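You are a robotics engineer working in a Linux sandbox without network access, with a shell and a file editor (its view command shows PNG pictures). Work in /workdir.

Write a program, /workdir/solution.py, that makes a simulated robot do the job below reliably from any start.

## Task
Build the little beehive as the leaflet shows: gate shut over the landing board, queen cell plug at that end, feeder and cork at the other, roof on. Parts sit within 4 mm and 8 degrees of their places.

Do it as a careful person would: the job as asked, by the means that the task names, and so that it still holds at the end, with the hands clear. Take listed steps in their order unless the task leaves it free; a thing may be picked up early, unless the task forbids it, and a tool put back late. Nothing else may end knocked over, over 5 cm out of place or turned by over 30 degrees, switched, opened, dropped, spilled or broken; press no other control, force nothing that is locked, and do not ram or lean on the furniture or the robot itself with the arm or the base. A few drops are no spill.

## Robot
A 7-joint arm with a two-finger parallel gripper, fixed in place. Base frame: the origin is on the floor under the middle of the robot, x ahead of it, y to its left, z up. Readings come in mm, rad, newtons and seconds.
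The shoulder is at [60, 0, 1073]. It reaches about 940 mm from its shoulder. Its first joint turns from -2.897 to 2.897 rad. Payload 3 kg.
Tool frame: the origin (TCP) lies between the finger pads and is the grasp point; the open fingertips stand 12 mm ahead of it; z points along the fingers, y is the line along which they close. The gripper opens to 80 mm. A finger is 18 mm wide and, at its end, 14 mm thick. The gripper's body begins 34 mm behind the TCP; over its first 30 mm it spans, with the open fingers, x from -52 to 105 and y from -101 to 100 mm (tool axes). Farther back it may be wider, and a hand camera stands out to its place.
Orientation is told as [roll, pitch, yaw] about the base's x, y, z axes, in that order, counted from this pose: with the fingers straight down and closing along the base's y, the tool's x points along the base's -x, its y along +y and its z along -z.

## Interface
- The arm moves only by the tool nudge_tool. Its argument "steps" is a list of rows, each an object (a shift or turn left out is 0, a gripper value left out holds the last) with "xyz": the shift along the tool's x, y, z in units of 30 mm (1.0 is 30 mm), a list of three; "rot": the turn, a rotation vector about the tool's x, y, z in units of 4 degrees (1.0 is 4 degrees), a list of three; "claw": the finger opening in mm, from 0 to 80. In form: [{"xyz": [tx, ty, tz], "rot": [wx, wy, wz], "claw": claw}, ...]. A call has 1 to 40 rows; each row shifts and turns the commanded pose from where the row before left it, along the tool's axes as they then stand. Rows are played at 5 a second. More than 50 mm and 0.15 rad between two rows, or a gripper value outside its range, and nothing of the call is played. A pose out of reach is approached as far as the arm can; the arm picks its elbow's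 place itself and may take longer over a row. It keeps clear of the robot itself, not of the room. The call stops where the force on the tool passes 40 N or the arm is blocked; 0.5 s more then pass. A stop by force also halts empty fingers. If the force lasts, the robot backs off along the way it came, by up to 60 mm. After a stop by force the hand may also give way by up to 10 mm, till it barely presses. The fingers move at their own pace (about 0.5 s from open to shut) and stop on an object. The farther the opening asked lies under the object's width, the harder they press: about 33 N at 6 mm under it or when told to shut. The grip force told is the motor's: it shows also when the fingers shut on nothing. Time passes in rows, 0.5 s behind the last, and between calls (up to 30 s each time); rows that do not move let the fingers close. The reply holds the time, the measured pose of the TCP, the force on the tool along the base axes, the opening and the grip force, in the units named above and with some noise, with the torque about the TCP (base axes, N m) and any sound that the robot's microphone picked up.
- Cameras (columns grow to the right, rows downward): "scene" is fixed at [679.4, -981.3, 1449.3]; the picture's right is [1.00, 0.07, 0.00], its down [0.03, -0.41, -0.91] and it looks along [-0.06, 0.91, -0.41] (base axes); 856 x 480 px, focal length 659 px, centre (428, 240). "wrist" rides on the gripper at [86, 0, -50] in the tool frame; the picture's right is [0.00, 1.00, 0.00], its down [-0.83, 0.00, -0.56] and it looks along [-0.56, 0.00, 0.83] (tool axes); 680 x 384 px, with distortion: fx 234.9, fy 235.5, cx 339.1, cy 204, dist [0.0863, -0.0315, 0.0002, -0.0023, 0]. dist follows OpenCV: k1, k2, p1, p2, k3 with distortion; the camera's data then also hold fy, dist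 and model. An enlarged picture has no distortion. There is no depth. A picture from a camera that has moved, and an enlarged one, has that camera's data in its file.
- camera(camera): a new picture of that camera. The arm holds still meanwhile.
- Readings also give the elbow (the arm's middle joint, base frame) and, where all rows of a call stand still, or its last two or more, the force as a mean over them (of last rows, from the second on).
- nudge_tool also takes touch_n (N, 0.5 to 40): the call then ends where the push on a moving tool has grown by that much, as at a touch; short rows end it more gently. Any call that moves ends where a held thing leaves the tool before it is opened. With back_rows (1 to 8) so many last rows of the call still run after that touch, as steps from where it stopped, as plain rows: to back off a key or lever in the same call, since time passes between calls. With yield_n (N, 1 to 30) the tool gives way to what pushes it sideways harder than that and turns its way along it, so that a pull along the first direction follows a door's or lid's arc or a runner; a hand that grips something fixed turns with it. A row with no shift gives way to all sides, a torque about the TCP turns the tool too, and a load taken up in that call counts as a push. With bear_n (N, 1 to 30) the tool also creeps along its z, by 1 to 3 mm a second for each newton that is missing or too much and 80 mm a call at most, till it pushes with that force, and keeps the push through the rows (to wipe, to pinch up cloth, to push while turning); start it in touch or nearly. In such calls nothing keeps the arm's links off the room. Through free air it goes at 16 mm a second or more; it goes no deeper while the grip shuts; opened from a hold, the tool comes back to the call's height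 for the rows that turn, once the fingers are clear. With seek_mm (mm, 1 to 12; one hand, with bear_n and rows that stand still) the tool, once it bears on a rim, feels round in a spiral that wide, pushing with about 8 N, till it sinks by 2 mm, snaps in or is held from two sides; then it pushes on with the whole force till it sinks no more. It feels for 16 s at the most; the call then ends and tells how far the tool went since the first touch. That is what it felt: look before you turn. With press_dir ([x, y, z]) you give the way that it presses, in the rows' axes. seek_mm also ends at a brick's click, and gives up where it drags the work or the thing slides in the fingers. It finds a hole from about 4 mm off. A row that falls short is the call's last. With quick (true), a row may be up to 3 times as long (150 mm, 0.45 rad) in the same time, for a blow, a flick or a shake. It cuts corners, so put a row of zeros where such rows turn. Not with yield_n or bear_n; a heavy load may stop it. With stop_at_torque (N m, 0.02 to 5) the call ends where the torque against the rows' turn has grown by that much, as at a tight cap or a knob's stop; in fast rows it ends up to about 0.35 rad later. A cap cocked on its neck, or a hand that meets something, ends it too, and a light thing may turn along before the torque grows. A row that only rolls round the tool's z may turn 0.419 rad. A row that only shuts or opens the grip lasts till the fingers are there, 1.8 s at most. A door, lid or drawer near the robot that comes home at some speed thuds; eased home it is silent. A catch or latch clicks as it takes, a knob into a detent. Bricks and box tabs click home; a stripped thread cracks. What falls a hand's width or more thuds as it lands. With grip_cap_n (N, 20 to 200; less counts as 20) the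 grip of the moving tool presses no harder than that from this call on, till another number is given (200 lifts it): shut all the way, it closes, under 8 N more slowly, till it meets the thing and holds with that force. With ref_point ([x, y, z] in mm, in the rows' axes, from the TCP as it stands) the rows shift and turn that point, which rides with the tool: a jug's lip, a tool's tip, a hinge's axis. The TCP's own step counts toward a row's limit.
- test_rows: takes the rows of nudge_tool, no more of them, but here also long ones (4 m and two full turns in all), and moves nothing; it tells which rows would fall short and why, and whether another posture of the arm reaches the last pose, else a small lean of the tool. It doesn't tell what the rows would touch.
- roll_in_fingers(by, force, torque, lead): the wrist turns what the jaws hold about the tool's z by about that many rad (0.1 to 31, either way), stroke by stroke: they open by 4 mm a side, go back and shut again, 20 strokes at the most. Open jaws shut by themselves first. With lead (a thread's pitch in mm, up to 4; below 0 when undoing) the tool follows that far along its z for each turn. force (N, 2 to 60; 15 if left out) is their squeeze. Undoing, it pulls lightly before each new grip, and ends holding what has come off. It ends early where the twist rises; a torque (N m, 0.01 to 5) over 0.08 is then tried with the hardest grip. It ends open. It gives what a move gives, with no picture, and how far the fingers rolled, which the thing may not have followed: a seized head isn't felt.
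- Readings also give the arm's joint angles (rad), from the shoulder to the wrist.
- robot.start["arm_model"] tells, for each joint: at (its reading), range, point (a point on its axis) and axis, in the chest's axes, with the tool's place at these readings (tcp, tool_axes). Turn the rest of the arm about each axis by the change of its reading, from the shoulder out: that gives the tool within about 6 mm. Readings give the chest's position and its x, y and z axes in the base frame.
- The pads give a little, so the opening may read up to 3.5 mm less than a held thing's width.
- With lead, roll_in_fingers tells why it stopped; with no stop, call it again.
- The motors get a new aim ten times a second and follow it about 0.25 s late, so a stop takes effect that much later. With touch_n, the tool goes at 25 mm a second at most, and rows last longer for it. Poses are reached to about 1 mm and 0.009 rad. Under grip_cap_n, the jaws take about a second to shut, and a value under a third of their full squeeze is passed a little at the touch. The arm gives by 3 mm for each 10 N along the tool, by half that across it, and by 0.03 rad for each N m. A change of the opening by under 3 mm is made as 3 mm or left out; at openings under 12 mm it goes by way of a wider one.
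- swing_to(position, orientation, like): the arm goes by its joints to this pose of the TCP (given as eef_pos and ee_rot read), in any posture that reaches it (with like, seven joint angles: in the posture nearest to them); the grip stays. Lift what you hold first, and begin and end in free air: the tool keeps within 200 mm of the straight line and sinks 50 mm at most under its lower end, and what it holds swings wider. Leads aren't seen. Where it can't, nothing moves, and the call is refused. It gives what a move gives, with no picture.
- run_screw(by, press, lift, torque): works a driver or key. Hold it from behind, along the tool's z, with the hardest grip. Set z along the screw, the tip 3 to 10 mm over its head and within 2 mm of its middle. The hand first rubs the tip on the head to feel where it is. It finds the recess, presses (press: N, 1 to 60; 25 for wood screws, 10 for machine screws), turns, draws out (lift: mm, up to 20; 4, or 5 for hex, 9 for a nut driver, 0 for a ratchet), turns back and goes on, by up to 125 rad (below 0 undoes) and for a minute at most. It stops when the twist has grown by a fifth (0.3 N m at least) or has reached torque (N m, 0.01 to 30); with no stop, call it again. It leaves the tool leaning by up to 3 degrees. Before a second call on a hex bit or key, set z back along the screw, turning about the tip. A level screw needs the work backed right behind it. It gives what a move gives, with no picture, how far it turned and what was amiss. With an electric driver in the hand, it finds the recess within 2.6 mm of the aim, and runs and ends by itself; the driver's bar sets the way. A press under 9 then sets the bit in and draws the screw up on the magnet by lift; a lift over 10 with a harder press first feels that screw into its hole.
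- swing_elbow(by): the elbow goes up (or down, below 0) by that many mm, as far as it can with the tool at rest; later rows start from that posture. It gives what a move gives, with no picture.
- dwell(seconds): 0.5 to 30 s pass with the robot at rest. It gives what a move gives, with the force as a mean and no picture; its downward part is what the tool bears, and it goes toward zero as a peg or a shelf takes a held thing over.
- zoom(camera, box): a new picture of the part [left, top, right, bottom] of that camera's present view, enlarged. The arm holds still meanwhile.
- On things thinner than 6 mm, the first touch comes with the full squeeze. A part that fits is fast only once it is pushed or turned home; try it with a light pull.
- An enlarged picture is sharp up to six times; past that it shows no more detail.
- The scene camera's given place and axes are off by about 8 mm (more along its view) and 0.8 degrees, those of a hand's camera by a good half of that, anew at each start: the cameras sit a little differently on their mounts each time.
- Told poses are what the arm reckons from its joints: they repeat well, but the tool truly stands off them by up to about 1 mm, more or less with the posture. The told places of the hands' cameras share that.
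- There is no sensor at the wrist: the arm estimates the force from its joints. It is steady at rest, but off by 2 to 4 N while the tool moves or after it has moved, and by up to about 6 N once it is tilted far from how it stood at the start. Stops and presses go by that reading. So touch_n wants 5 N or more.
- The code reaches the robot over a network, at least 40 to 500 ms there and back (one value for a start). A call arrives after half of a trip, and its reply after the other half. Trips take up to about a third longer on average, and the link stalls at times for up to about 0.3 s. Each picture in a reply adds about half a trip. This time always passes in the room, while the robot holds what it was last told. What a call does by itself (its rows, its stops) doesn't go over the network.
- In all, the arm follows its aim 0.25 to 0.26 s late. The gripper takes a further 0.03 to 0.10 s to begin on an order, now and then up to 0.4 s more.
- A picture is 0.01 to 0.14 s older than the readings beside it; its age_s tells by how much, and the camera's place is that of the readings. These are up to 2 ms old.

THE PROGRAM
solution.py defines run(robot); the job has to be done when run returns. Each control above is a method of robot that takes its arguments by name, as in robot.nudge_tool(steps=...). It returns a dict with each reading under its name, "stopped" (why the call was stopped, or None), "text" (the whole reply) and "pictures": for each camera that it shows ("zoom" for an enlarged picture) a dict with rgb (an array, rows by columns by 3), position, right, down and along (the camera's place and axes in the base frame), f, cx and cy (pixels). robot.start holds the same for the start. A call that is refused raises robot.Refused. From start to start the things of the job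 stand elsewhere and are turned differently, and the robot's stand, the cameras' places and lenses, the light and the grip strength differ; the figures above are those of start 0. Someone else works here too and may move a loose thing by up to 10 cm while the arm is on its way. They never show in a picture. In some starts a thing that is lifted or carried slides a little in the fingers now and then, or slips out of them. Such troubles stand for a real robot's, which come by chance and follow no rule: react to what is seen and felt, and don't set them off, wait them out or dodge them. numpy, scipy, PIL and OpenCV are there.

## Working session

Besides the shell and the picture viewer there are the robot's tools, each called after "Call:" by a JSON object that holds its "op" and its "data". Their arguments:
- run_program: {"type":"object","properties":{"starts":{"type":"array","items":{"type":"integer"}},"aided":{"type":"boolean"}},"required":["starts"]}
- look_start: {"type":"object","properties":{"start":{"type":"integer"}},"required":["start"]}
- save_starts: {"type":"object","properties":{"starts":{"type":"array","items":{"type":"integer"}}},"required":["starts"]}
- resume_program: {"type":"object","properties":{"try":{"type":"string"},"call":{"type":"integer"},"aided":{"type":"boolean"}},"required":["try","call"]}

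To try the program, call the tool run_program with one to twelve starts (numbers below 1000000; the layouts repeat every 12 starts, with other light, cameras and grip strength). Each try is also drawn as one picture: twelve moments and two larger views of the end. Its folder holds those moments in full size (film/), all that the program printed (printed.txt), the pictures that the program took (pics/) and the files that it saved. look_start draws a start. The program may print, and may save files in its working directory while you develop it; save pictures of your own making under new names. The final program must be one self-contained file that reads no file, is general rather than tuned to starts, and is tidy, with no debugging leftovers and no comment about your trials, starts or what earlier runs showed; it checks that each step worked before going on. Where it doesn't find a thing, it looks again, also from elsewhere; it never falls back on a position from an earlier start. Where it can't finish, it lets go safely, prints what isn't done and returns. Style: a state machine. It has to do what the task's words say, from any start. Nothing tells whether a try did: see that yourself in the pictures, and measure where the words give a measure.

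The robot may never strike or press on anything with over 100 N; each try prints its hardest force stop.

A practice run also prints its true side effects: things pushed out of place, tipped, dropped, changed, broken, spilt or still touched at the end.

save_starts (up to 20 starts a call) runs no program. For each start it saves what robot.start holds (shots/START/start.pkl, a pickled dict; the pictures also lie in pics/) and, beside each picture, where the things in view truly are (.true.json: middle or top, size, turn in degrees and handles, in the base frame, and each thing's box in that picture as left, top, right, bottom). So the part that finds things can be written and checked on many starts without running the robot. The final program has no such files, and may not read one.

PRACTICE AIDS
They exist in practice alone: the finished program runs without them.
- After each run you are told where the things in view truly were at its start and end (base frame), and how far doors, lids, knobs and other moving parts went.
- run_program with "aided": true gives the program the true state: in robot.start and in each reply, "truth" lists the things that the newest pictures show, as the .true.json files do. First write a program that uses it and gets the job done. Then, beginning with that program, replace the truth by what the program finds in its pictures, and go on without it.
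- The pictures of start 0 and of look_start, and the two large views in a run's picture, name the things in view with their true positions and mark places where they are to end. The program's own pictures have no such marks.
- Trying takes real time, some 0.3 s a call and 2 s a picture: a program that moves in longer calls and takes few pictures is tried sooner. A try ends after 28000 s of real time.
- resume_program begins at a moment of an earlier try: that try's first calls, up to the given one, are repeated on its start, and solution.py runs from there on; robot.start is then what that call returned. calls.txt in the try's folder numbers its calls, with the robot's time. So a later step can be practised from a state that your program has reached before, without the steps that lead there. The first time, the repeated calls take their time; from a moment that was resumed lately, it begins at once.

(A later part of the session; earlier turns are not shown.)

```bash
cd /workdir && cat src/60_*
```

```text
# ---------------------------------------------------------------- the scene

SHOULDER_OVER_FOOT = 333.0
CRUISE = POST_TOP + 24
CERTAIN, FOUND, STILL_THERE = 0.78, 0.6, 0.35
ALL_SIDES = (-85, 0, 85, 170)
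FENCE = 165.0
NEAR_RING = [(bearing, 450, 400, 0.26) for bearing in (-36, -12, 12, 32)]
OUTLOOKS = [(bearing, 500, 380, -0.2) for bearing in (-14, 14)]
FAR_RING = [(bearing, 640, 320, 0.17) for bearing in (38, 19, 0, -20, -40)]
INVENTORY = ({"roof": 1, "side": 2, "blue": 1, "entrance": 1, "frame": 3, "feeder": 1},
             {"wall rack": 1, "frame rack": 1, "cover": 2, "block": 1},
             {"stand": 1, "gate": 1, "plug": 1, "cork": 1})


class Scene:
    """What is known of the table and the things on it, and the safe ways for the hand among them."""

    def __init__(self, robot):
        self.arm = Arm(robot)
        self.camera = Camera(robot, self.arm)
        self.bodies, self.outposts, self.ground = [], [], None
        self.table = self.arm.shoulder[2] - SHOULDER_OVER_FOOT
        picture = robot.start["pictures"]["scene"]
        eye, along = np.array(picture["position"]), np.array(picture["along"])
        self.bearing = heading(eye + along * (self.table + 120 - eye[2]) / along[2] - self.arm.shoulder)

    def every(self, kind):
        return [body for body in self.bodies if body.kind == kind]

    def one(self, kind):
        return next(iter(self.every(kind)), None)

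    @property
    def middle(self):
        return self.arm.from_polar([self.bearing, 660, self.table, 0, 0, 0])[:3, 3]

    @property
    def load(self):
        return next((body for body in self.bodies if body.held), None)

    def besides(self, *bodies):
        return [body for body in self.bodies if body not in bodies]

    def rested(self, body):
        """The body's pose, set right down on the table, or a peg's on its block, if it nearly rests there."""
        rise = self.table + BLOCK_TOP - body.pose[2, 3]
        if body.kind in PEGS and body.pose[2, 2] > 0.98 and abs(rise) < 5:
            return raised(levelled(body.pose), rise)
        for rest in RESTS[body.kind]:
            upward = body.pose[:3, :3] @ rest[2, :3]
            rise = self.table + apply(rest, body.shape.middle)[2] - body.middle[2]
            if angle_between(upward, UP) < 6 and abs(rise) < 5:
                return raised(body.pivot @ twist([0, 0, 0, *np.cross(upward, UP)]) @ inv(body.pivot) @ body.pose, rise)
        return body.pose

    # -- room to move

    def room_for(self, shape, pose, ignore=(), limit=25.0):
        """How far a shape at this pose is from the things on the table."""
        for body in self.besides(self.load, *ignore):
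            limit = separation(shape, pose, body.shape, body.pose, limit)
        return limit

    def room_for_forearm(self, tool, ignore=(), limit=25.0):
        """How far the forearm is from the table and the things on it."""
        links = self.arm.links(tool)
        limit = min(limit, links[:, 2].min() - LINK_RADIUS - self.table)
        for body in self.besides(self.load, *ignore):
            if np.linalg.norm(links - body.middle, axis=1).min() < body.shape.radius + LINK_RADIUS + limit:
                points = apply(body.pose, body.shape.cloud[::3])
                limit = min(limit, np.linalg.norm(points[:, None] - links, axis=2).min() - LINK_RADIUS)
        return limit

    def carried(self, tool):
        """The shapes that move with the tool, each with its pose."""
        load = [(self.load.shape, tool @ self.load.pose)] if self.load else []
        return [(hand_shape(round(self.arm.gap)), tool)] + load

    def lowest(self, tool):
        return min(apply(pose, shape.points)[:, 2].min() for shape, pose in self.carried(tool)) - self.table

    def room_at(self, tool, limit=25.0):
        """The room round the arm with the hand as it is now, and round its load."""
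        limit = self.room_for_forearm(tool, limit=min(limit, self.lowest(tool)))
        for shape, pose in self.carried(tool):
            limit = self.room_for(shape, pose, limit=limit)
        return limit

    def lifted(self, tool, height):
        """The pose above this one where nothing of hand and load hangs lower than the height."""
        return raised(tool, max(0, height - self.lowest(tool)))

    def way_to(self, goal, start):
        """The poses of a free way: direct if that is clear, else over the top of things."""
        direct = self.arm.arc(start, goal)
        if goal[2, 2] < -0.93 or apart(start, goal)[0] < 100:
            if all(self.room_at(pose, 13) > 12 for pose in divide(start, direct, 25, 12)):
                return direct
        for extra, inward in itertools.product((0, 50, 120), (0, 70, 150)):
            first, last = (self.arm.within_reach(self.lifted(pose, CRUISE + extra), 4) for pose in (start, goal))
            between = [self.arm.within_reach(self.arm.from_polar(self.arm.polar(pose) - (0, inward, 0, 0, 0, 0)), 4)
                       for pose in (first, last)]
            way = [first, between[0], *self.arm.arc(*between), last]
            if all(self.room_at(pose, 13) > 12 for pose in divide(first, way, 30, 15)):
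                return way + [goal]
        raise Setback("there is no free way for the hand")

    def travel(self, goal):
        """Takes the hand to the pose; a leaning hand comes down only once the elbow is up."""
        way = self.way_to(goal, self.arm.aim)
        for leg in (way[:-1], way[-1:]) if goal[2, 2] > -0.93 and len(way) > 1 else (way,):
            self.arm.go(*leg, speed=170 if self.load else 230, rest=1)
            self.arm.raise_elbow()

    # -- looking

    def fenced(self, tool):
        """Whether the hand keeps near the kit, and so off the room's walls."""
        outline = cv2.convexHull(np.float32([self.arm.shoulder[:2], *self.outposts]))
        return not self.outposts or all(cv2.pointPolygonTest(outline, (x, y), True) > -FENCE
                                        for x, y, _ in apply(tool, hand_shape(80).points[::25]))

    def viewpoint(self, point, roll, distance, lean=16):
        """A free pose from which the camera has the point in the middle of its view, or None."""
        for share, extra in itertools.product((1, 0.5, 0), range(0, 300, 30)):
            facing = turn("z", heading(point - self.arm.shoulder) + share * roll) @ turn("y", lean) @ DOWN
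            eye = point - (distance + extra) * (facing @ self.camera.seat)[:3, 2]
            pose = self.arm.within_reach(shift(*eye) @ facing @ shift(*-self.camera.seat[:3, 3]), 20)
            if self.room_at(pose) > 20 and self.fenced(pose):
                return pose
        return None

    def exposure(self, body, tool):
        """The share of the body's edges that the camera would see from this pose."""
        eye = (tool @ self.camera.seat)[:3, 3]
        points = apply(body.pose, body.shape.points[body.shape.facing(apply(inv(body.pose), eye))])
        for other in self.besides(self.load):
            back = inv(other.pose)
            points = points[~other.shape.hides(apply(back, points), apply(back, eye))]
        return len(points) / len(body.shape.points)

    def best_sides(self, body, distance, lean):
        """The two rolls of the hand, well apart, from which the body shows best."""
        present, worth = self.arm.polar(self.arm.aim)[5], {}
        for roll in range(-100, 190, 20):
            pose = self.viewpoint(body.middle, roll, distance, lean)
            if pose is not None and abs(self.arm.polar(pose)[5] - roll) < 15:
                worth[roll] = self.exposure(body, pose) * distance / np.linalg.norm(pose[:3, 3] - body.middle)
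        best = max([*worth.values(), 0.01])
        pairs = [(a, b) for a in worth for b in worth if 60 <= abs(a - b) <= 100]
        return max(pairs, key=lambda pair: (worth[pair[0]] + worth[pair[1]]) / best - abs(pair[0] - present) / 600,
                   default=(-40, 40))

    def shoot(self, *bodies, margin=15):
        """A picture of the bodies and the margin round them."""
        corners = np.array(list(itertools.product(SIGNS, repeat=3)))
        return self.camera.shoot(np.vstack([
            apply(self.arm.aim @ body.pose if body.held else body.pose,
                  body.shape.middle + corners * (body.shape.high - body.shape.middle + margin)) for body in bodies]))

    def views_of(self, body, rolls, distance, margin=15, lean=16):
        """Pictures of the body from several sides."""
        views = []
        self.arm.fingers(80)
        for roll in rolls or self.best_sides(body, distance, lean):
            pose = self.viewpoint(body.middle, roll, distance, lean)
            if pose is not None:
                self.travel(pose)
                views.append(self.shoot(body, margin=margin))
        if not views:
            raise Setback(f"there is no room to look at the {body.kind}")
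        return views

    def sweep(self, stations=NEAR_RING + FAR_RING, turned=0):
        """Pictures of the whole table."""
        views = []
        self.arm.fingers(80)
        for bearing, radius, height, lean in stations:
            pose = self.arm.from_polar([self.bearing + bearing + turned, radius, self.table + height, 0, lean, 0])
            high = self.lifted(self.arm.aim, 300)
            self.arm.go(high, *self.arm.arc(high, pose), speed=240, rest=1)
            self.arm.raise_elbow()
            views.append(self.camera.shoot())
        return views

    def chart(self, views, known, table=None):
        return Chart(views, known, self.middle, 520, table or self.table)

    def learn_table_tone(self, views):
        spots = np.array([self.arm.from_polar([self.bearing + bearing, radius, self.table, 0, 0, 0])[:3, 3]
                          for bearing in range(-30, 31, 3) for radius in range(520, 860, 30)])
        tones = [tone(view.sample(view.project(spots)[0][None])[0])[view.shows(spots, [])] for view in views]
        self.camera.table_tone = np.median(np.concatenate(tones), axis=0)

    def find_hive(self, views):
        """Looks for the hive's floor, first level with the arm's foot and then at other heights."""
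        for height in self.table + np.array([0, -30, 30, -60, 60]):
            for pose in self.chart(views, [], height).candidates("hive", 0, 2):
                hive = Body("hive", pose)
                best = best_views(hive, views, [], 1)
                fit(hive, best, [], spread(5, 5, 7, 0.5, 0.5, 2))
                if merit_of(hive, best, []) > 0.7:
                    hive.pose = levelled(hive.pose)
                    return hive
        raise Setback("the hive's floor is not in sight")

    def calibrate(self, hive, views):
        """Finds how the camera sits on the hand, from the hive as it shows from several sides."""
        sightings, points = [], hive.shape.points[::100]
        for view in views:
            seen = Body("hive", hive.pose)
            if view.shows(apply(seen.pose, points), []).mean() > 0.7:
                if fit(seen, [view], [], spread(6, 6, 8, 0.5, 0.5, 1)) > 0.55:
                    sightings.append((view.told, apply(inv(view.pose) @ seen.pose, points)))

        def misfit(x):
            true = apply(hive.pose @ twist([*x[6:9], 0, 0, x[9]]), points)
            return np.concatenate([(apply(told @ twist(x[:6]), local) - true).ravel() for told, local in sightings]
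                                  + [x[:6] / spread(10, 10, 10, 1, 1, 1)])

        if len(sightings) < 4:
            raise Setback("the hive's floor does not show well enough")
        x = least_squares(misfit, np.zeros(10), loss="soft_l1").x
        self.camera.error, hive.pose = twist(x[:6]), hive.pose @ twist([*x[6:9], 0, 0, x[9]])
        for _ in range(2):
            settle({hive: spread(2, 2, 2, 0.01, 0.01, 1)}, views, self.bodies, spread(2, 2, 2, 0.3, 0.3, 0.3))
        self.table = hive.pose[2, 3]

    def sightings(self, body, views, middle, half):
        """Where the views may show the body, at rest or fallen, within so far of the middle; the likeliest first."""
        others = self.besides(body, *body.riders)
        known = [other for other in others if other.kind not in ("block", "stand")]
        found = search(body, Chart(views, known, middle, half + 60, self.table), others, 3, fallen=True)
        if body.kind != "hive":
            top = middle[2] + 50 if half < 100 else self.table + CRUISE
            low, high = np.r_[middle[:2] - half, self.table], np.r_[middle[:2] + half, top]
            found += search_fallen(body, views, others, low, high)
        found = [(merit * min(1, uncovered(other, others) / (0.3 if body.kind in PEGS else 0.7)), other)
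                 for merit, other in found if self.depth_in_kit(other.middle) > -FENCE]
        return sorted(found, key=lambda pair: -pair[0])

    def leads(self, body):
        """Yields likely poses of a lost body: where it was last seen, round there, and then on the whole table."""
        if body.lost:
            yield body
        below = body.twin(raised(body.pose, min(0, self.table + 60 - body.middle[2])))
        for near in (True, False):
            views = self.views_of(below, (-70, 0, 70), 300, 130) if near else self.sweep(turned=-6)
            places = []
            for merit, lead in self.sightings(body, views, *((below.middle, 220) if near else (self.middle, 460))):
                new = all(np.linalg.norm(lead.middle - place) > 60 for place in places)
                if new and merit > STILL_THERE and len(places) < 3:
                    places.append(lead.middle)
                    yield lead

    def refind(self, body):
        """Finds a body that has been moved or has fallen; each lead gets a close look from all sides."""
        results = []
        for lead in self.leads(body):
            views = self.views_of(lead, ALL_SIDES, 170 + 0.8 * body.shape.radius, 45, 12)
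            results += [(merit, found, views) for merit, found in self.sightings(body, views, lead.middle, 55)[:1]]
            log("  refind", body.kind, lead.middle.round(), *[(round(m, 2), f.middle.round(), f.pose[2, :3]) for m, f, _ in results[-1:]])
            if results and results[-1][0] > CERTAIN:
                break
        merit, found, views = max(results, key=lambda result: result[0], default=(0, None, None))
        if merit < FOUND:
            raise Setback(f"the {body.kind} is not in sight")
        body.put(found.pose)
        body.lost = False
        if body.kind == "entrance":
            face_rails(body, views, self.bodies)
        overlay(views[-1], self.bodies, "refind_" + body.kind)

    def confirm(self, body, views):
        """Fits a standing body to new pictures and tells whether it has shifted; it is a setback if it is gone."""
        before = body.pose
        fit_either(body, views, self.bodies, on_table(2, 1), on_table(7, 3), 0.1)
        share = edge_share(body, views, self.bodies)
        log("  confirm", body.kind, round(share, 2), six(inv(before) @ body.pose)[[0, 1, 5]])
        if share < STILL_THERE:
            body.put(before)
            raise Setback(f"the {body.kind} is not where it was")
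        return apart(before, body.pose)[0] > 4

    def missing(self, group):
        return {kind: count - len(self.every(kind)) for kind, count in group.items() if count > len(self.every(kind))}

    def take_stock(self, views, around=None):
        """Searches the views for everything that is not known yet, big things first."""
        for group in filter(self.missing, INVENTORY):
            middle, half = (around.middle, 240) if around else (self.middle, 520)
            chart = Chart(views, self.bodies, middle, half, self.table)
            for kind, count in self.missing(group).items():
                for merit, body in search(Body(kind), chart, self.bodies, count):
                    log("  found", kind, round(merit, 2), body.middle.round())
                    if merit > FOUND:
                        self.enter(body, views)

    def look_closer(self):
        """Searches for what is still missing in closer pictures round the things that are known."""
        for body in [body for kind in ("block", "gate", "cover", "blue") for body in self.every(kind)]:
            if any(map(self.missing, INVENTORY)):
                self.take_stock(self.views_of(body, (-60, 0, 60), 260, 130), body)

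    def enter(self, body, views):
        if body.kind == "entrance":
            face_rails(body, views, self.bodies)
        self.bodies.append(body)

    def depth_in_kit(self, point):
        """How far the point is inside the area that the kit first took up, where there is sure to be table."""
        return cv2.pointPolygonTest(self.ground, (point[0], point[1]), True)

    def free_spots(self, near, radius, ample):
        """Places among the kit with this much bare table round them, first those that are near and have ample room."""
        grid = np.array([(*near[:2] + step, self.table + 5) for step in
                         np.mgrid[-420:421:20, -420:421:20].reshape(2, -1).T])
        grid = grid[[self.depth_in_kit(spot) > 0 for spot in grid]]
        room = np.full(len(grid), 999.0)
        for body in self.besides(self.load):
            footprint = apply(body.pose, body.shape.cloud[::4])[:, :2]
            room = np.minimum(room, np.linalg.norm(grid[:, None, :2] - footprint, axis=2).min(1))
        spots = []
        for k in np.argsort(np.linalg.norm(grid - near, axis=1) - 3 * np.minimum(room, ample)):
            if room[k] > radius and all(np.linalg.norm(grid[k] - spot) > 35 for spot in spots):
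                spots.append(grid[k] - 5 * UP)
        return spots

    def touch_table(self):
        """The table's true height, felt with the fingertips on the hive's nearest post."""
        hive = self.one("hive")
        tops = apply(hive.pose, [(69 * a, 77 * b, POST_TOP + FINGERTIP) for a in SIGNS for b in SIGNS])
        top = min(tops, key=lambda point: np.linalg.norm(point - self.arm.shoulder))
        pose = shift(*top) @ turn("z", heading(top - self.arm.shoulder)) @ DOWN
        self.arm.fingers(0)
        self.travel(raised(pose, 45))
        if self.confirm(hive.twin(hive.pose), [self.shoot(hive)]):
            raise Setback("the hive has been moved")
        self.arm.go(raised(pose, 10), speed=100, rest=1)
        touched = not self.arm.feel(raised(pose, -8), 5, 8)
        height = self.arm.pose[2, 3] - top[2]
        self.arm.go(raised(pose, 45))
        return self.table + height if touched else self.table

    def survey(self):
        """Finds the table and the kit, and calibrates the camera on the way."""
        views = self.sweep(NEAR_RING)
        self.learn_table_tone(views)
        hive = self.find_hive(views)
        self.bodies, self.table, self.bearing = [hive], hive.pose[2, 3], heading(hive.middle - self.arm.shoulder)
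        views += self.sweep(OUTLOOKS + FAR_RING)
        self.learn_table_tone(views)
        for turned in (0, -12, 12):
            views += self.sweep(OUTLOOKS, turned) if turned else []
            found = search(Body("leaflet"), self.chart(views, [hive]), [hive])
            self.bodies += [body for merit, body in found if merit > FOUND]
            if self.one("leaflet"):
                break
        views += self.views_of(hive, ALL_SIDES, 300, lean=20)
        self.calibrate(hive, views)
        for leaflet in self.every("leaflet"):
            fit(leaflet, views, self.bodies, spread(4, 4, 2, 1, 1, 1))
            self.bodies = self.besides(leaflet) + [Body("easel", leaflet.pose)]
        self.take_stock(views)
        self.outposts = [body.middle[:2] for body in self.bodies if body.kind not in ("easel", "gate", "plug")]
        self.look_closer()
        feet = np.vstack([apply(body.pose, body.shape.points)
                          for body in self.bodies if body.kind not in ("gate", "plug")])
        self.ground = cv2.convexHull(np.float32(feet[feet[:, 2] < self.table + 6, :2]))
        table = self.touch_table()
        log("  table", self.table, table, [(b.kind, b.middle.round()) for b in self.bodies])
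        standing = [body for body in self.bodies if body.kind in ("hive", "roof", "cover", "block")]
        for body in self.bodies:
            body.pose = raised(body.pose, table - self.table)
        self.camera.error = shift(*(table - self.table) * np.array([0, 0.56, -0.83])) @ self.camera.error
        self.table = table
        for body in standing:
            body.pose = levelled(raised(body.pose, table - body.pose[2, 3]))
        for _ in range(2):
            settle({body: spread(2, 2, 0.03, 0.01, 0.01, 1) for body in standing}, views, self.bodies,
                   spread(2, 2, 2, 0.3, 0.3, 0.3))
        for body in self.bodies:
            if body.kind in ("feeder", "gate", *SMALL, *RACKS):
                body.pose = self.rested(body)
                settle({body: on_table(2, 2)}, views, self.bodies)
            if body.kind in RACKED:
                body.pose = raised(body.pose, table - body.pose[2, 3])
```

```bash
cd /workdir && cat src/70_*
```

```text
# ---------------------------------------------------------------- grips and places


@dataclasses.dataclass(eq=False)
class Hold:
    """A way to grip a part: the tool's pose in the part's frame, before and after the fingers shut."""
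    pose: np.ndarray
    width: float
    opening: float
    cost: float = 0.0
    approach: np.ndarray = None

    def __post_init__(self):
        if self.approach is None:
            self.approach = self.pose


def pinches(point, width, opening, yaws=(0, 180), tilt=0, cost=0.0):
    """Grips from above that close along y, or along x for a yaw of 90; the hand leans by the tilt."""
    lean = turn("z", yaws[0]) @ turn("y", tilt) @ turn("z", -yaws[0])
    return [Hold(shift(*point) @ lean @ turn("z", yaw) @ DOWN, width, opening, cost) for yaw in yaws]


def lowest_corner(tilt):
    """How far the fingers' lowest corner lies from the TCP when the hand leans: towards the lean, and down."""
    sin, cos = np.sin(np.radians(abs(tilt))), np.cos(np.radians(tilt))
    return 9 * cos - FINGERTIP * sin, FINGERTIP * cos + 9 * sin


def top_holds(top, depth, width, opening, tilts=(0, -15, 15, -30, 30), offsets=(0,), cost=0.0):
    """Grips on the top edge of an upright part, whose lowest corner is the depth below it."""
    holds = []
    for tilt, offset in itertools.product(tilts, offsets):
        point = offset, 0, top - depth + lowest_corner(tilt)[1]
        holds += pinches(point, width, opening, tilt=tilt, cost=cost + abs(tilt) / 8 + abs(offset) / 12)
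    return holds


def tipping_holds():
    """Grips for a feeder beyond upright reach: the far finger tips it into the leaning hand."""
    holds = []
    for hold, side, (tip, lean) in itertools.product(top_holds(83.8, 22, 20, 80, (0, -15, 15), (0, -30, 30)), SIGNS,
                                                     ((8, 10), (13, 18), (14, 23), (14, 28))):
        tipped = shift(y=9.7 * side) @ turn("x", -tip * side) @ shift(y=-9.7 * side) @ shift(*hold.pose[:3, 3])
        approach = tipped @ turn("x", (tip - lean) * side) @ shift(*-hold.pose[:3, 3]) @ hold.pose
        holds.append(Hold(hold.pose, 20, 80, hold.cost + 4 + lean / 4, approach))
    return holds


def corner_holds(length, height, width):
    """Grips on the faces at a plate's corners, by which it is turned a quarter round in its own plane."""
    holds = []
    for side, end, tilt in itertools.product(SIGNS, SIGNS, (30, 45, 60)):
        point = side * (length / 2 - 9), 0, height / 2 + end * (height / 2 - 9)
        holds += pinches(point, width, width + 16, tilt=side * (90 - end * tilt), cost=8)
    return holds


def ear_holds(length, width):
    """Grips across an ear of a part that lies on its face, by which it is moved or stood on its other end."""
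    holds = []
    for side, face, lean in itertools.product(SIGNS, SIGNS, (4, 18, 30, 45, 58)):
        ahead, depth = lowest_corner(lean)
        point = side * (length / 2 + 2 + 18 * np.cos(np.radians(lean)) - ahead), 0, depth + 1.8 - width / 2
        holds += [Hold(shift(z=80) @ turn("x", 90 * face) @ hold.pose, 8, 22, 8)
                  for hold in pinches(point, 8, 22, tilt=side * lean)]
    return holds


def bar_holds():
    """Grips across the side bar of a frame that lies or leans, by which it is stood upright."""
    holds = []
    for side, face, lean in itertools.product(SIGNS, SIGNS, (30, 45, 58)):
        holds += pinches((52 * side, face * (2.7 + lowest_corner(lean)[1]), 60), 6, 20, ACROSS, face * (90 - lean), 10)
    return holds


def gate_holds():
    """Grips on the knob; across the top, clear of the wall behind the rails; and others for moving it aside."""
    holds = pinches((0, -7.5, 93.5), 20, 36, cost=6)
    for tilt, point in ((0, (-13.2, 88)), (9, (-13.2, 89)), (-15, (-13.5, 88)), (-30, (-15, 87)), (-45, (-19.5, 79)),
                        (-55, (-19.5, 79))):
        holds += pinches((0, *point), 16, 34, ACROSS, tilt, abs(tilt) / 15)
    for tilt in (32, 39, 46, 51):
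        ahead, depth = lowest_corner(tilt)
        holds += pinches((0, -3 - ahead, 83 - 5.5 / np.tan(np.radians(tilt)) + depth), 36, 52, ACROSS, tilt)
    for along, lean in itertools.product((68, 45, 20), (-30, -15, 0, 15, 30, 45)):
        lift = max(2, (1.8 + lowest_corner(lean)[1] - apply(STANCES["gate"], [0, 0, along])[2]) / STANCES["gate"][2, 1])
        holds += pinches((0, lift, along), 36, 52, ACROSS, 77.5 + lean, 1 + lift / 5)
    for (yaws, width), lean in itertools.product(((ACROSS, 16), ((0, 180), 20)), (0, -15, 15, -30, 30)):
        knob_up = pinches((0, 0, 4.3 + lowest_corner(lean)[1]), width, width + 16, yaws, lean, 8)
        holds += [Hold(shift(z=78) @ turn("x", 90) @ hold.pose, width, width + 16, 8) for hold in knob_up]
    return holds


ACROSS, ALL_ROUND = (90, 270), tuple(range(0, 360, 30))


def peg_holds(width):
    """Grips on a peg's head: from above as it stands; aslant as it lies, to stand it up; or just to move it aside."""
    holds = pinches((0, 0, 15), width, width + 14, ALL_ROUND)
    for tilt in (41, 47, 53):
        stem_hidden, stem_in_view = pinches((0, 6.8, 14), width, width + 14, ACROSS, tilt)
        holds += [stem_in_view, dataclasses.replace(stem_hidden, cost=2)]
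    holds += [Hold(turn("z", yaw) @ hold.pose, width, width + 14, hold.cost + 4)
              for hold in top_holds(14, 11.5, width, width, (20, 35)) for yaw in ALL_ROUND]
    holds += pinches((0, 2, -2), width, width + 14, ACROSS, 135, 8)
    for skew, lean in itertools.product((0, -14, 14, -28, 28), (0, 20, 40)):
        ahead, depth = lowest_corner(lean)
        lying = turn("x", -90) @ shift(y=-7) @ turn("z", skew)
        holds += [Hold(lying @ hold.pose, width + abs(skew) / 12, width + 16, 3 + abs(skew) / 7 + lean / 20)
                  for hold in pinches((0, -ahead if lean else 0, depth - 8), width, width, ACROSS, lean)]
    return holds


def odd_holds(part, table):
    """Yields grips that close level on any spot of a part, however it lies, where friction will hold it."""
    shape, random = part.shape, np.random.default_rng(0)
    points = apply(part.pose, np.vstack([shape.skin, shape.points, shape.points]))
    normals = np.vstack([shape.normals, shape.first, shape.second]) @ part.pose[:3, :3].T
    for yaw, lean in itertools.product(np.arange(0, 360, 7.5), (0, -15, 15, -30, 30, -45, 45)):
        for x, y, z in apply(part.pose, random.permutation(shape.points)[:30]):
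            height = max(z + 7, table + lowest_corner(lean)[1] + 1.5)
            tool = shift(x, y, height) @ turn("z", yaw) @ turn("y", lean) @ DOWN
            local = apply(inv(tool), points)
            between = ((local > (-9, -62, -6)) & (local < (9, 62, FINGERTIP - 2))).all(1)
            if not between.any():
                continue
            local, facing = local[between], normals[between] @ tool[:3, 1]
            low, high = local[:, 1].min(), local[:, 1].max()
            left = local[(local[:, 1] < low + 1) & (facing < -0.8)]
            right = local[(local[:, 1] > high - 1) & (facing > 0.8)]
            if 4 < high - low < 62 and min(len(left), len(right)) > 1:
                skew = np.linalg.norm((left[:, None] - right)[..., ::2], axis=2).min() / (high - low)
                lever = np.linalg.norm((part.middle - tool[:3, 3])[:2])
                shallow = max(left[:, 2].min(), right[:, 2].min(), 3) - 3
                if skew < 0.7:
                    yield Hold(inv(part.pose) @ tool @ shift(y=(low + high) / 2), high - low, high - low + 12,
                               6 * skew + lever / 15 + shallow)


HOLDS = {
    "side": top_holds(99.8, 14, 11, 30) + top_holds(99.8, 10, 11, 30, (0,), cost=4) + corner_holds(129, 99.8, 11),
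    "entrance": top_holds(127.9, 28, 11, 30) + corner_holds(113, 127.9, 11),
    "blue": top_holds(127.9, 28, 11, 30) + corner_holds(113, 127.9, 11),
    "gate": gate_holds(),
    "frame": top_holds(83.8, 12, 14, 30) + corner_holds(110, 83.8, 14) + ear_holds(110, 14) + bar_holds(),
    "feeder": (top_holds(83.8, 13, 20, 40, offsets=(0, -25, 25)) + tipping_holds()
               + corner_holds(99.4, 83.8, 20) + ear_holds(99.4, 19.4)),
    "cover": top_holds(15.8, 10.8, 57, 67, (0, -15, 15), (0, -25, 25, -45, 45)),
    "plug": peg_holds(20) + [Hold(turn("x", -90) @ hold.pose, 42, 56, 8) for hold in pinches((0, 7, 4.5), 42, 56)],
    "cork": peg_holds(21),
    "roof": top_holds(52, 20.5, 16, 40, (0, -12, 12)),
}
POST_HOLDS = [hold for a in SIGNS for b in SIGNS for hold in pinches((74 * a, 74.2 * b, POST_TOP - 4), 30, 44)]
GATE_SHELVES = [("cover", (0, 0, 16), (80, 100)), *[("roof", (0, 54 * a, 28), (65, 90, 115)) for a in SIGNS],
                *[("roof", (64 * a, 0, 28), (0,)) for a in SIGNS]]
PLATE_SHELVES = [("wall rack", (0, y, 18), range(0, 180, 30)) for y in (35, 105, 180)]
SYMMETRY = {"entrance": (0,), "gate": (0,), "plug": ALL_ROUND, "cork": ALL_ROUND}


@dataclasses.dataclass(eq=False)
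class Berth:
    """Where a part is let go: a pose on its anchor, or in the room if there is none.

    The part is lined up by sight at each of the stops, which are heights over that pose, to within the
    tolerance.  It then goes down until it rests, or is let go there in the air if it is to drop.
    Above the last stop it may come in at a slant along its y axis.
    """
    anchor: Body
    place: np.ndarray
    stops: tuple
    tolerance: tuple = (0.45, 0.45)
    drop: bool = False
    opening: float = 10.0
    room: float = 1.5
    force: float = 6.0
    seated: float = 4.5
    slant: float = 0.0
    search: tuple = ((0, 0),)
    price: float = 0.0

    @property
    def pose(self):
        return self.anchor.pose @ self.place if self.anchor else self.place

    def over(self, height):
        return raised(self.pose, height) @ shift(y=self.slant * max(0, height - self.stops[-1]))

    def turns(self, yaws):
        return [dataclasses.replace(self, place=self.place @ turn("z", yaw), slant=self.slant * np.cos(np.radians(yaw)))
                for yaw in yaws]


def standoff(tool, distance=70):
    """A pose on the hand's way down to the tool pose."""
    return shift(*distance * unit(UP - tool[:3, 2])) @ tool


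def draggable(body):
    """Whether the body lies so that fingertips pressed on its top can draw it over the table."""
    if body.kind in ("roof", "cover"):
        return body.pose[2, 2] > 0.9
    return body.kind in HOLDS and abs(body.pose[2, 1]) > 0.9


class Planner:
    """Chooses grips that suit both where a part is and where it is to go."""

    def __init__(self, scene):
        self.scene, self.arm = scene, scene.arm
        self.uneven, self.mishaps = [], collections.Counter()

    def strain(self, tool):
        """How awkward the pose is for the arm; infinite if it is out of reach."""
        if tool[2, 2] > -0.4:
            return np.inf
        spare, cramp, roll = self.arm.leeway(tool)
        if spare < 4 or cramp < 0 or roll < 4:
            return np.inf
        return 12 / spare + 15 / (cramp + 4) + 15 / roll + (angle_between(tool[:3, 2], -UP) / 45) ** 2

    def pick_cost(self, part, pose, hold):
        tool = pose @ hold.approach
        cost = self.strain(tool) + hold.cost + 2 * self.mishaps[hold]
        if cost == np.inf or self.strain(standoff(tool)) == np.inf:
            return np.inf
        hand = hand_shape(round(hold.opening))
        if apply(tool, hand.points)[:, 2].min() < self.scene.table + 0.8:
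            return np.inf
        room = 25
        for distance in (0, 15, 40, 70):
            room = self.scene.room_for(hand, standoff(tool, distance), [part], room)
            if room < 2 or separation(hand, standoff(tool, distance), part.shape, pose, 2) < 1:
                return np.inf
        return cost + 8 / room if self.scene.room_for_forearm(tool, [part]) > 5 else np.inf

    def place_cost(self, part, berth, hold):
        tool = berth.pose @ hold.pose
        cost = self.strain(tool) + self.strain(raised(tool, berth.stops[0]))
        if cost == np.inf:
            return np.inf
        hand = hand_shape(round(hold.width + berth.opening))
        if apply(tool, hand.points)[:, 2].min() < self.scene.table + 0.8:
            return np.inf
        room = self.scene.room_for(hand, tool, [part])
        if room < berth.room or self.scene.room_for_forearm(tool, [part]) < 5:
            return np.inf
        return cost + 8 / max(room, 3) + berth.price

    def playable(self, pick, place):
        """Whether the robot itself agrees that it can make the moves."""
        way = [self.arm.aim]
        for tool in (pick, place):
            high = self.arm.within_reach(raised(tool, 120), 6)
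            way += self.arm.arc(way[-1], high) + [tool, high]
        return self.arm.can_follow(way[1:])

    def even(self, place):
        """Whether no part has failed to come to rest near the place."""
        return all(apart(place, spot)[0] > 90 for spot in self.uneven)

    def stages(self, part):
        """Free places where the part can be set down to be gripped anew: in a slot, on a flat thing or on the table."""
        scene, pose = self.scene, self.arm.aim @ part.pose if part.held else part.pose
        if part.kind == "gate" and pose[2, 1] < -0.5:
            for rack, slot, yaw in itertools.product(scene.every("wall rack"), RACKS["wall rack"]["side"], (0, 180)):
                place = rack.pose @ shift(y=slot) @ turn("z", yaw) @ shift(y=-2.8) @ laid("gate", "x", -17)
                if self.even(place):
                    yield Berth(None, place, (30,), (3, 2), force=5, seated=9,
                                search=[(0, y) for y in (0, 4, -4, 8, -8)])
        stances, shelves = [STANCES[part.kind]], GATE_SHELVES if part.kind == "gate" else []
        if part.kind in ON_END and pose[2, 2] < 0.9:
            shelves = PLATE_SHELVES
            stances += [laid(part.kind, "y", ON_END[part.kind] * side) for side in SIGNS]
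        if part.kind in ON_END and abs(pose[2, 1]) > 0.5 or part.kind == "gate" and pose[2, 1] < -0.5:
            stances += [laid(part.kind, "x", 90 * np.sign(pose[2, 1]))]
        stances = [shift(*-apply(stance, part.shape.middle)[:2]) @ stance for stance in stances]
        places = [body.pose @ shift(*spot) @ turn("z", yaw + 180 * half) for kind, spot, yaws in shelves
                  for body in scene.every(kind) for yaw in yaws for half in (0, 1)]
        places += [shift(*spot) @ turn("z", yaw) for spot in scene.free_spots(pose[:3, 3], 26, 52) for yaw in ALL_ROUND]
        for place, stance in itertools.product(places, stances):
            usable = self.even(place) and self.arm.polar(place)[1] < 790
            if usable and scene.room_for(part.shape, raised(place @ stance, 10), [part], 9) > 7:
                yield Berth(None, place @ stance, (25,), tolerance=(1.5, 1.5), opening=14, room=1.2, force=5)

    def direct(self, part, picks, berths):
        """The ways from the picks straight to the berths, the best first."""
        ways = [(cost + self.place_cost(part, berth, hold), hold, berth) for hold, cost in picks for berth in berths]
        return sorted((way for way in ways if way[0] < np.inf), key=lambda way: way[0])

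    def staged(self, part, picks, berths, depth=3):
        """The ways from the picks to stages from where the berths, or else such stages, can be served."""
        onward = {}
        steady = [(hold, 0) for hold in HOLDS[part.kind] if hold.approach is hold.pose]
        for cost, hold, _ in self.direct(part, steady, berths):
            onward.setdefault(hold, cost)
        ways, useful = [], {}
        for stage in self.stages(part) if picks else ():
            costs = [cost + self.pick_cost(part, stage.pose, hold) for hold, cost in onward.items()]
            stage.price = min(costs, default=np.inf)
            if stage.price < np.inf:
                useful.setdefault(tuple(stage.pose[2, :3].round(1)), []).append(stage)
                ways += self.direct(part, picks[:12], [stage])[:1]
            if len(ways) >= 12:
                break
        if useful and not ways and depth > 1:
            best = [stage for alike in useful.values() for stage in sorted(alike, key=lambda stage: stage.price)[:12]]
            return self.staged(part, picks, best, depth - 1)
        return sorted(ways, key=lambda way: way[0])

    def picks(self, part, holds):
        """The holds by which the part can be taken as it lies, each with its cost, the best first."""
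        picks = [(hold, self.pick_cost(part, part.pose, hold)) for hold in holds]
        return sorted((pick for pick in picks if pick[1] < np.inf), key=lambda pick: pick[1])

    def first_playable(self, part, ways):
        return next(((hold, berth) for _, hold, berth in ways[:6]
                     if self.playable(part.pose @ hold.approach, berth.pose @ hold.pose)), None)

    def route(self, part, berths):
        """The grip and the berth or stage for the part's next move, or None."""
        picks = self.picks(part, HOLDS[part.kind])
        steady = [(hold, cost) for hold, cost in picks if hold.approach is hold.pose]
        way = self.first_playable(part, self.direct(part, steady, berths))
        if way or not picks or part.kind == "roof":
            return way
        return self.first_playable(part, self.staged(part, picks, berths))

    def rescue(self, part):
        """Any grip that lifts an awkwardly lying part out, and bare table to drop it on in a handier way; or None."""
        scene, usual, choices = self.scene, STANCES[part.kind], []
        picks = self.picks(part, odd_holds(part, scene.table))
        for (hold, cost), lean in itertools.product(picks, (0, -25, 25, -45, 45)):
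            tilted = turn("y", lean) @ DOWN @ inv(hold.pose)
            amiss = np.linalg.norm((tilted - usual)[2, 2 if part.kind in PEGS else 0:3])
            foot = apply(tilted, part.shape.points)[:, 2].min()
            fall = max(0, foot + 2 - apply(turn("y", lean) @ DOWN, hand_shape(80).points)[:, 2].min())
            if fall < 15:
                tilted = shift(*-apply(tilted, part.shape.middle)[:2], fall - foot) @ tilted
                choices.append((cost + 12 * amiss + abs(lean) / 30 + fall / 5, hold, tilted))
        spots = [spot for spot in scene.free_spots(scene.middle, 30, 120)
                 if 500 < np.hypot(*(spot - self.arm.shoulder)[:2]) < 750
                 and np.linalg.norm((spot - part.middle)[:2]) > 50]
        for cost, hold, tilted in sorted(choices, key=lambda choice: choice[0])[:40]:
            places = [shift(*spot) @ turn("z", yaw) @ tilted for spot in spots[:8] for yaw in ALL_ROUND]
            rooms = [scene.room_for(part.shape, place, [part], 40) for place in places]
            berths = [Berth(None, place, (30,), (3, 3), drop=True, force=5, seated=20, price=-room / 4)
                      for place, room in zip(places, rooms) if room > 8 and self.even(place)]
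            way = self.first_playable(part, self.direct(part, [(hold, cost)], berths)[:2])
            if way:
                return way
        return None

    def way_out(self, tool):
        """The level shift, mostly none, that takes the gripped part out from under things before it is lifted."""
        def room(offset):
            steps = [offset / 2 + 2 * UP] + [offset + height * UP for height in (2, 8, 16, 25, 35)]
            return min(self.scene.room_for(shape, pose, limit=0) for step in steps
                       for shape, pose in self.scene.carried(shift(*step) @ tool))

        offsets = [np.zeros(3)] + [length * turn("z", yaw)[:3, 0] for length in (15, 30) for yaw in range(0, 360, 30)]
        if room(offsets[0]) > -2.5:
            return offsets[0]
        return max(offsets, key=lambda offset: room(offset) - np.linalg.norm(offset) / 15)

    def refuge(self, part, width, home):
        """Where the held part can be set down as it is now gripped: where it came from or on a stage; else None."""
        hold = Hold(inv(part.pose), width, width)
        return next((berth for berth in itertools.chain([home], self.stages(part))
                     if self.even(berth.pose) and self.place_cost(part, berth, hold) < np.inf), None)

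    def room_to_slide(self, part, offset):
        """The room round the part if it is shifted so; none if that is away from the robot or off the kit's area."""
        scene, middle = self.scene, part.middle + offset
        farthest = max(np.hypot(*(part.middle - self.arm.shoulder)[:2]) + 6, 760)
        if np.hypot(*(middle - self.arm.shoulder)[:2]) > farthest:
            return -np.inf
        if scene.depth_in_kit(middle) < min(scene.depth_in_kit(part.middle) - 1, -30):
            return -np.inf
        return scene.room_for(part.shape, shift(*offset) @ part.pose, [part, *part.riders], 8)

    def slides(self, part, berths, step=10.0):
        """First strokes of free ways over the table to where the part can be gripped, the best first; a peg rolls."""
        axes, holds = step * levelled(part.pose)[:3, :2], HOLDS[part.kind]
        room = functools.lru_cache(None)(lambda cell: self.room_to_slide(part, axes @ cell))
        if part.kind in ("roof", "cover"):
            holds = {hold for _, hold, _ in self.direct(part, [(hold, 0) for hold in holds], berths)}

        def first_stroke(path):
            least = min(map(room, path)) - 1
            return axes @ next(cell for cell in path[::-1] if cell == path[1] or all(
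                room(tuple(spot)) > least for spot in np.linspace((0, 0), cell, 12)))

        queue, seen, found = [(0.0, [(0, 0)])], set(), []
        while queue and queue[0][0] < min([450] + [25 * total for total, _ in found]):
            length, path = heapq.heappop(queue)
            if path[-1] in seen:
                continue
            seen.add(path[-1])
            cost = min([self.pick_cost(part, shift(*axes @ path[-1]) @ part.pose, hold) for hold in holds] + [np.inf])
            if cost < np.inf and length:
                found.append((cost + length / 25, path))
            for move in itertools.product((-1, 0, 1), (0,) if part.kind in PEGS else (-1, 0, 1)):
                cell = path[-1][0] + move[0], path[-1][1] + move[1]
                if cell not in seen and room(cell) > min(room((0, 0)), 0) - 1:
                    heapq.heappush(queue, (length + step * np.hypot(*move) + 3 * (8 - room(cell)), path + [cell]))
        return [first_stroke(path) for _, path in sorted(found)[:6]]

    def dragging(self, part, stroke):
        """The part, where the shut fingertips are to press on its top and how far to draw it from there; or None."""
        upward = part.shape.normals @ part.pose[2, :3]
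        upward = upward > upward.max() - 0.05
        levels = np.round((part.shape.skin * part.shape.normals).sum(1), 1)
        level = max(set(levels[upward]), key=lambda value: (levels[upward] == value).sum() + value)
        spots = apply(part.pose, part.shape.skin[upward & (levels == level)])
        middle, inward = spots.mean(0), unit((self.arm.shoulder - part.middle) * (1, 1, 0))
        if part.kind in PEGS:
            middle = apply(part.pose, 7 * UP) + 10 * UP - 6 * unit(stroke)
        spans = ((spots - middle) @ inward).max(), ((spots - middle) @ unit(stroke)).max()
        leans = [(lean, 0) for lean in range(0, 50, 5)] + list(itertools.product((8, 15, 28), range(30, 360, 30)))
        corners = np.array([(9 * a, 14.4 * b, FINGERTIP) for a in SIGNS for b in SIGNS])
        options = []
        for ahead in spans[0] - np.array([50, 30, 18, 8, 2]) if part.kind == "roof" else (0,):
            point = middle + ahead * inward
            way = unit(stroke) * min(np.linalg.norm(stroke) * 1.15, max(16 if ahead else 32, 1.6 * (spans[1] - ahead)))
            for (lean, side), roll in itertools.product(leans, range(-90, 181, 15)):
                tool = turn("z", heading(-inward) + side) @ turn("y", -lean) @ turn("z", roll - side) @ DOWN
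                tips = apply(tool, corners)
                edge = tips[tips[:, 2] < (np.sort(tips[:, 2])[1] + 0.1 if part.kind in PEGS else tips[:, 2].min() + 1)]
                if part.kind in PEGS and np.ptp(edge @ unit(stroke)) < 20:
                    continue
                tool = shift(*point - (*edge.mean(0)[:2], edge[:, 2].min())) @ tool
                strain = max(self.strain(tool), self.strain(shift(*way) @ tool), self.strain(standoff(tool, 40)))
                cost = strain + abs(roll) / 400 + lean / 15 + ahead / 40 + 30 / np.linalg.norm(way)
                options.append((cost, tool, way))
        for cost, tool, way in sorted(options, key=lambda option: option[0]):
            if cost == np.inf:
                break
            poses = tool, shift(*way) @ tool, standoff(tool, 40)
            clear = part.kind in PEGS or separation(hand_shape(0), raised(tool, 10), part.shape, part.pose, 6) > 5
            if clear and all(self.scene.room_for(hand_shape(0), pose, [part], 5) > 4 for pose in poses):
                return part, tool, way
        return None

    def pulls(self, part, berths):
        """Yields bodies to drag, each with a stroke: the part, to move or topple it, then neighbours in the way."""
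        scene = self.scene
        if draggable(part):
            yield from ((part, stroke) for stroke in self.slides(part, berths))
        elif part.kind == "gate" and abs(part.pose[2, 0]) > 0.4:
            strokes = [30 * side * unit(part.pose[:3, 1] * (1, 1, 0)) for side in (-1, 1)]
            yield from ((part, stroke)
                        for stroke in strokes if min(self.room_to_slide(part, stroke * k) for k in (0.4, 0.8)) > 0)
        neighbours = [body for body in scene.besides(part, *scene.one("hive").riders)
                      if draggable(body) and separation(part.shape, part.pose, body.shape, body.pose, 60) < 60]
        for body in sorted(neighbours, key=lambda body: -body.shape.radius):
            scene.bodies.remove(body)
            helps = self.route(part, berths) or (draggable(part) and self.slides(part, berths))
            scene.bodies.append(body)
            if not helps:
                continue
            strokes = [length * turn("z", yaw)[:3, 0] for length in (55, 30) for yaw in range(0, 360, 20)]
            least = min(self.room_to_slide(body, np.zeros(3)), 3) - 1
            gains = [(separation(part.shape, part.pose, body.shape, shift(*stroke) @ body.pose, 120), k)
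                     for k, stroke in enumerate(strokes)
                     if all(self.room_to_slide(body, stroke * share) > least for share in (0.25, 0.5, 0.75, 1))]
            now = separation(part.shape, part.pose, body.shape, body.pose, 120)
            yield from ((body, strokes[k]) for gap, k in sorted(gains, reverse=True)[:4] if gap > now + 8)

    def pull(self, part, berths):
        """The first of those drags that the hand can make, or None."""
        return next(filter(None, itertools.starmap(self.dragging, self.pulls(part, berths))), None)

    def servable(self, part, berths):
        """Whether the hand, with a usual grip on the part, can get to one of the berths."""
        return any(self.place_cost(part, berth, hold) < np.inf for hold in HOLDS[part.kind] if hold.cost < 4
                   for berth in berths)

    def haul(self, suits):
        """A grip on a post of the hive and the shortest free stroke after which the hive stands as suits; or None."""
        hive = self.scene.one("hive")
        start, least = hive.pose, min(self.room_to_slide(hive, np.zeros(3)), 3) - 1
        best_place = self.arm.from_polar([self.scene.bearing, 600, self.scene.table, 0, 0, 0])[:3, 3]

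        def suits_after(stroke):
            hive.put(shift(*stroke) @ start)
            verdict = suits()
            hive.put(start)
            return verdict

        for length in (25, 35, 45, 60, 80, 100):
            strokes = [length * turn("z", yaw)[:3, 0] for yaw in range(0, 360, 15)]
            for stroke in sorted(strokes, key=lambda stroke: np.linalg.norm(start[:3, 3] + stroke - best_place)):
                if all(self.room_to_slide(hive, stroke * share) > least for share in (0.25, 0.5, 0.75, 1)):
                    if suits_after(stroke) and suits_after(stroke - 12 * unit(stroke)):
                        for hold, _ in self.picks(hive, POST_HOLDS):
                            if self.strain(shift(*stroke) @ start @ hold.pose) < np.inf:
                                return hold, stroke
        return None
```

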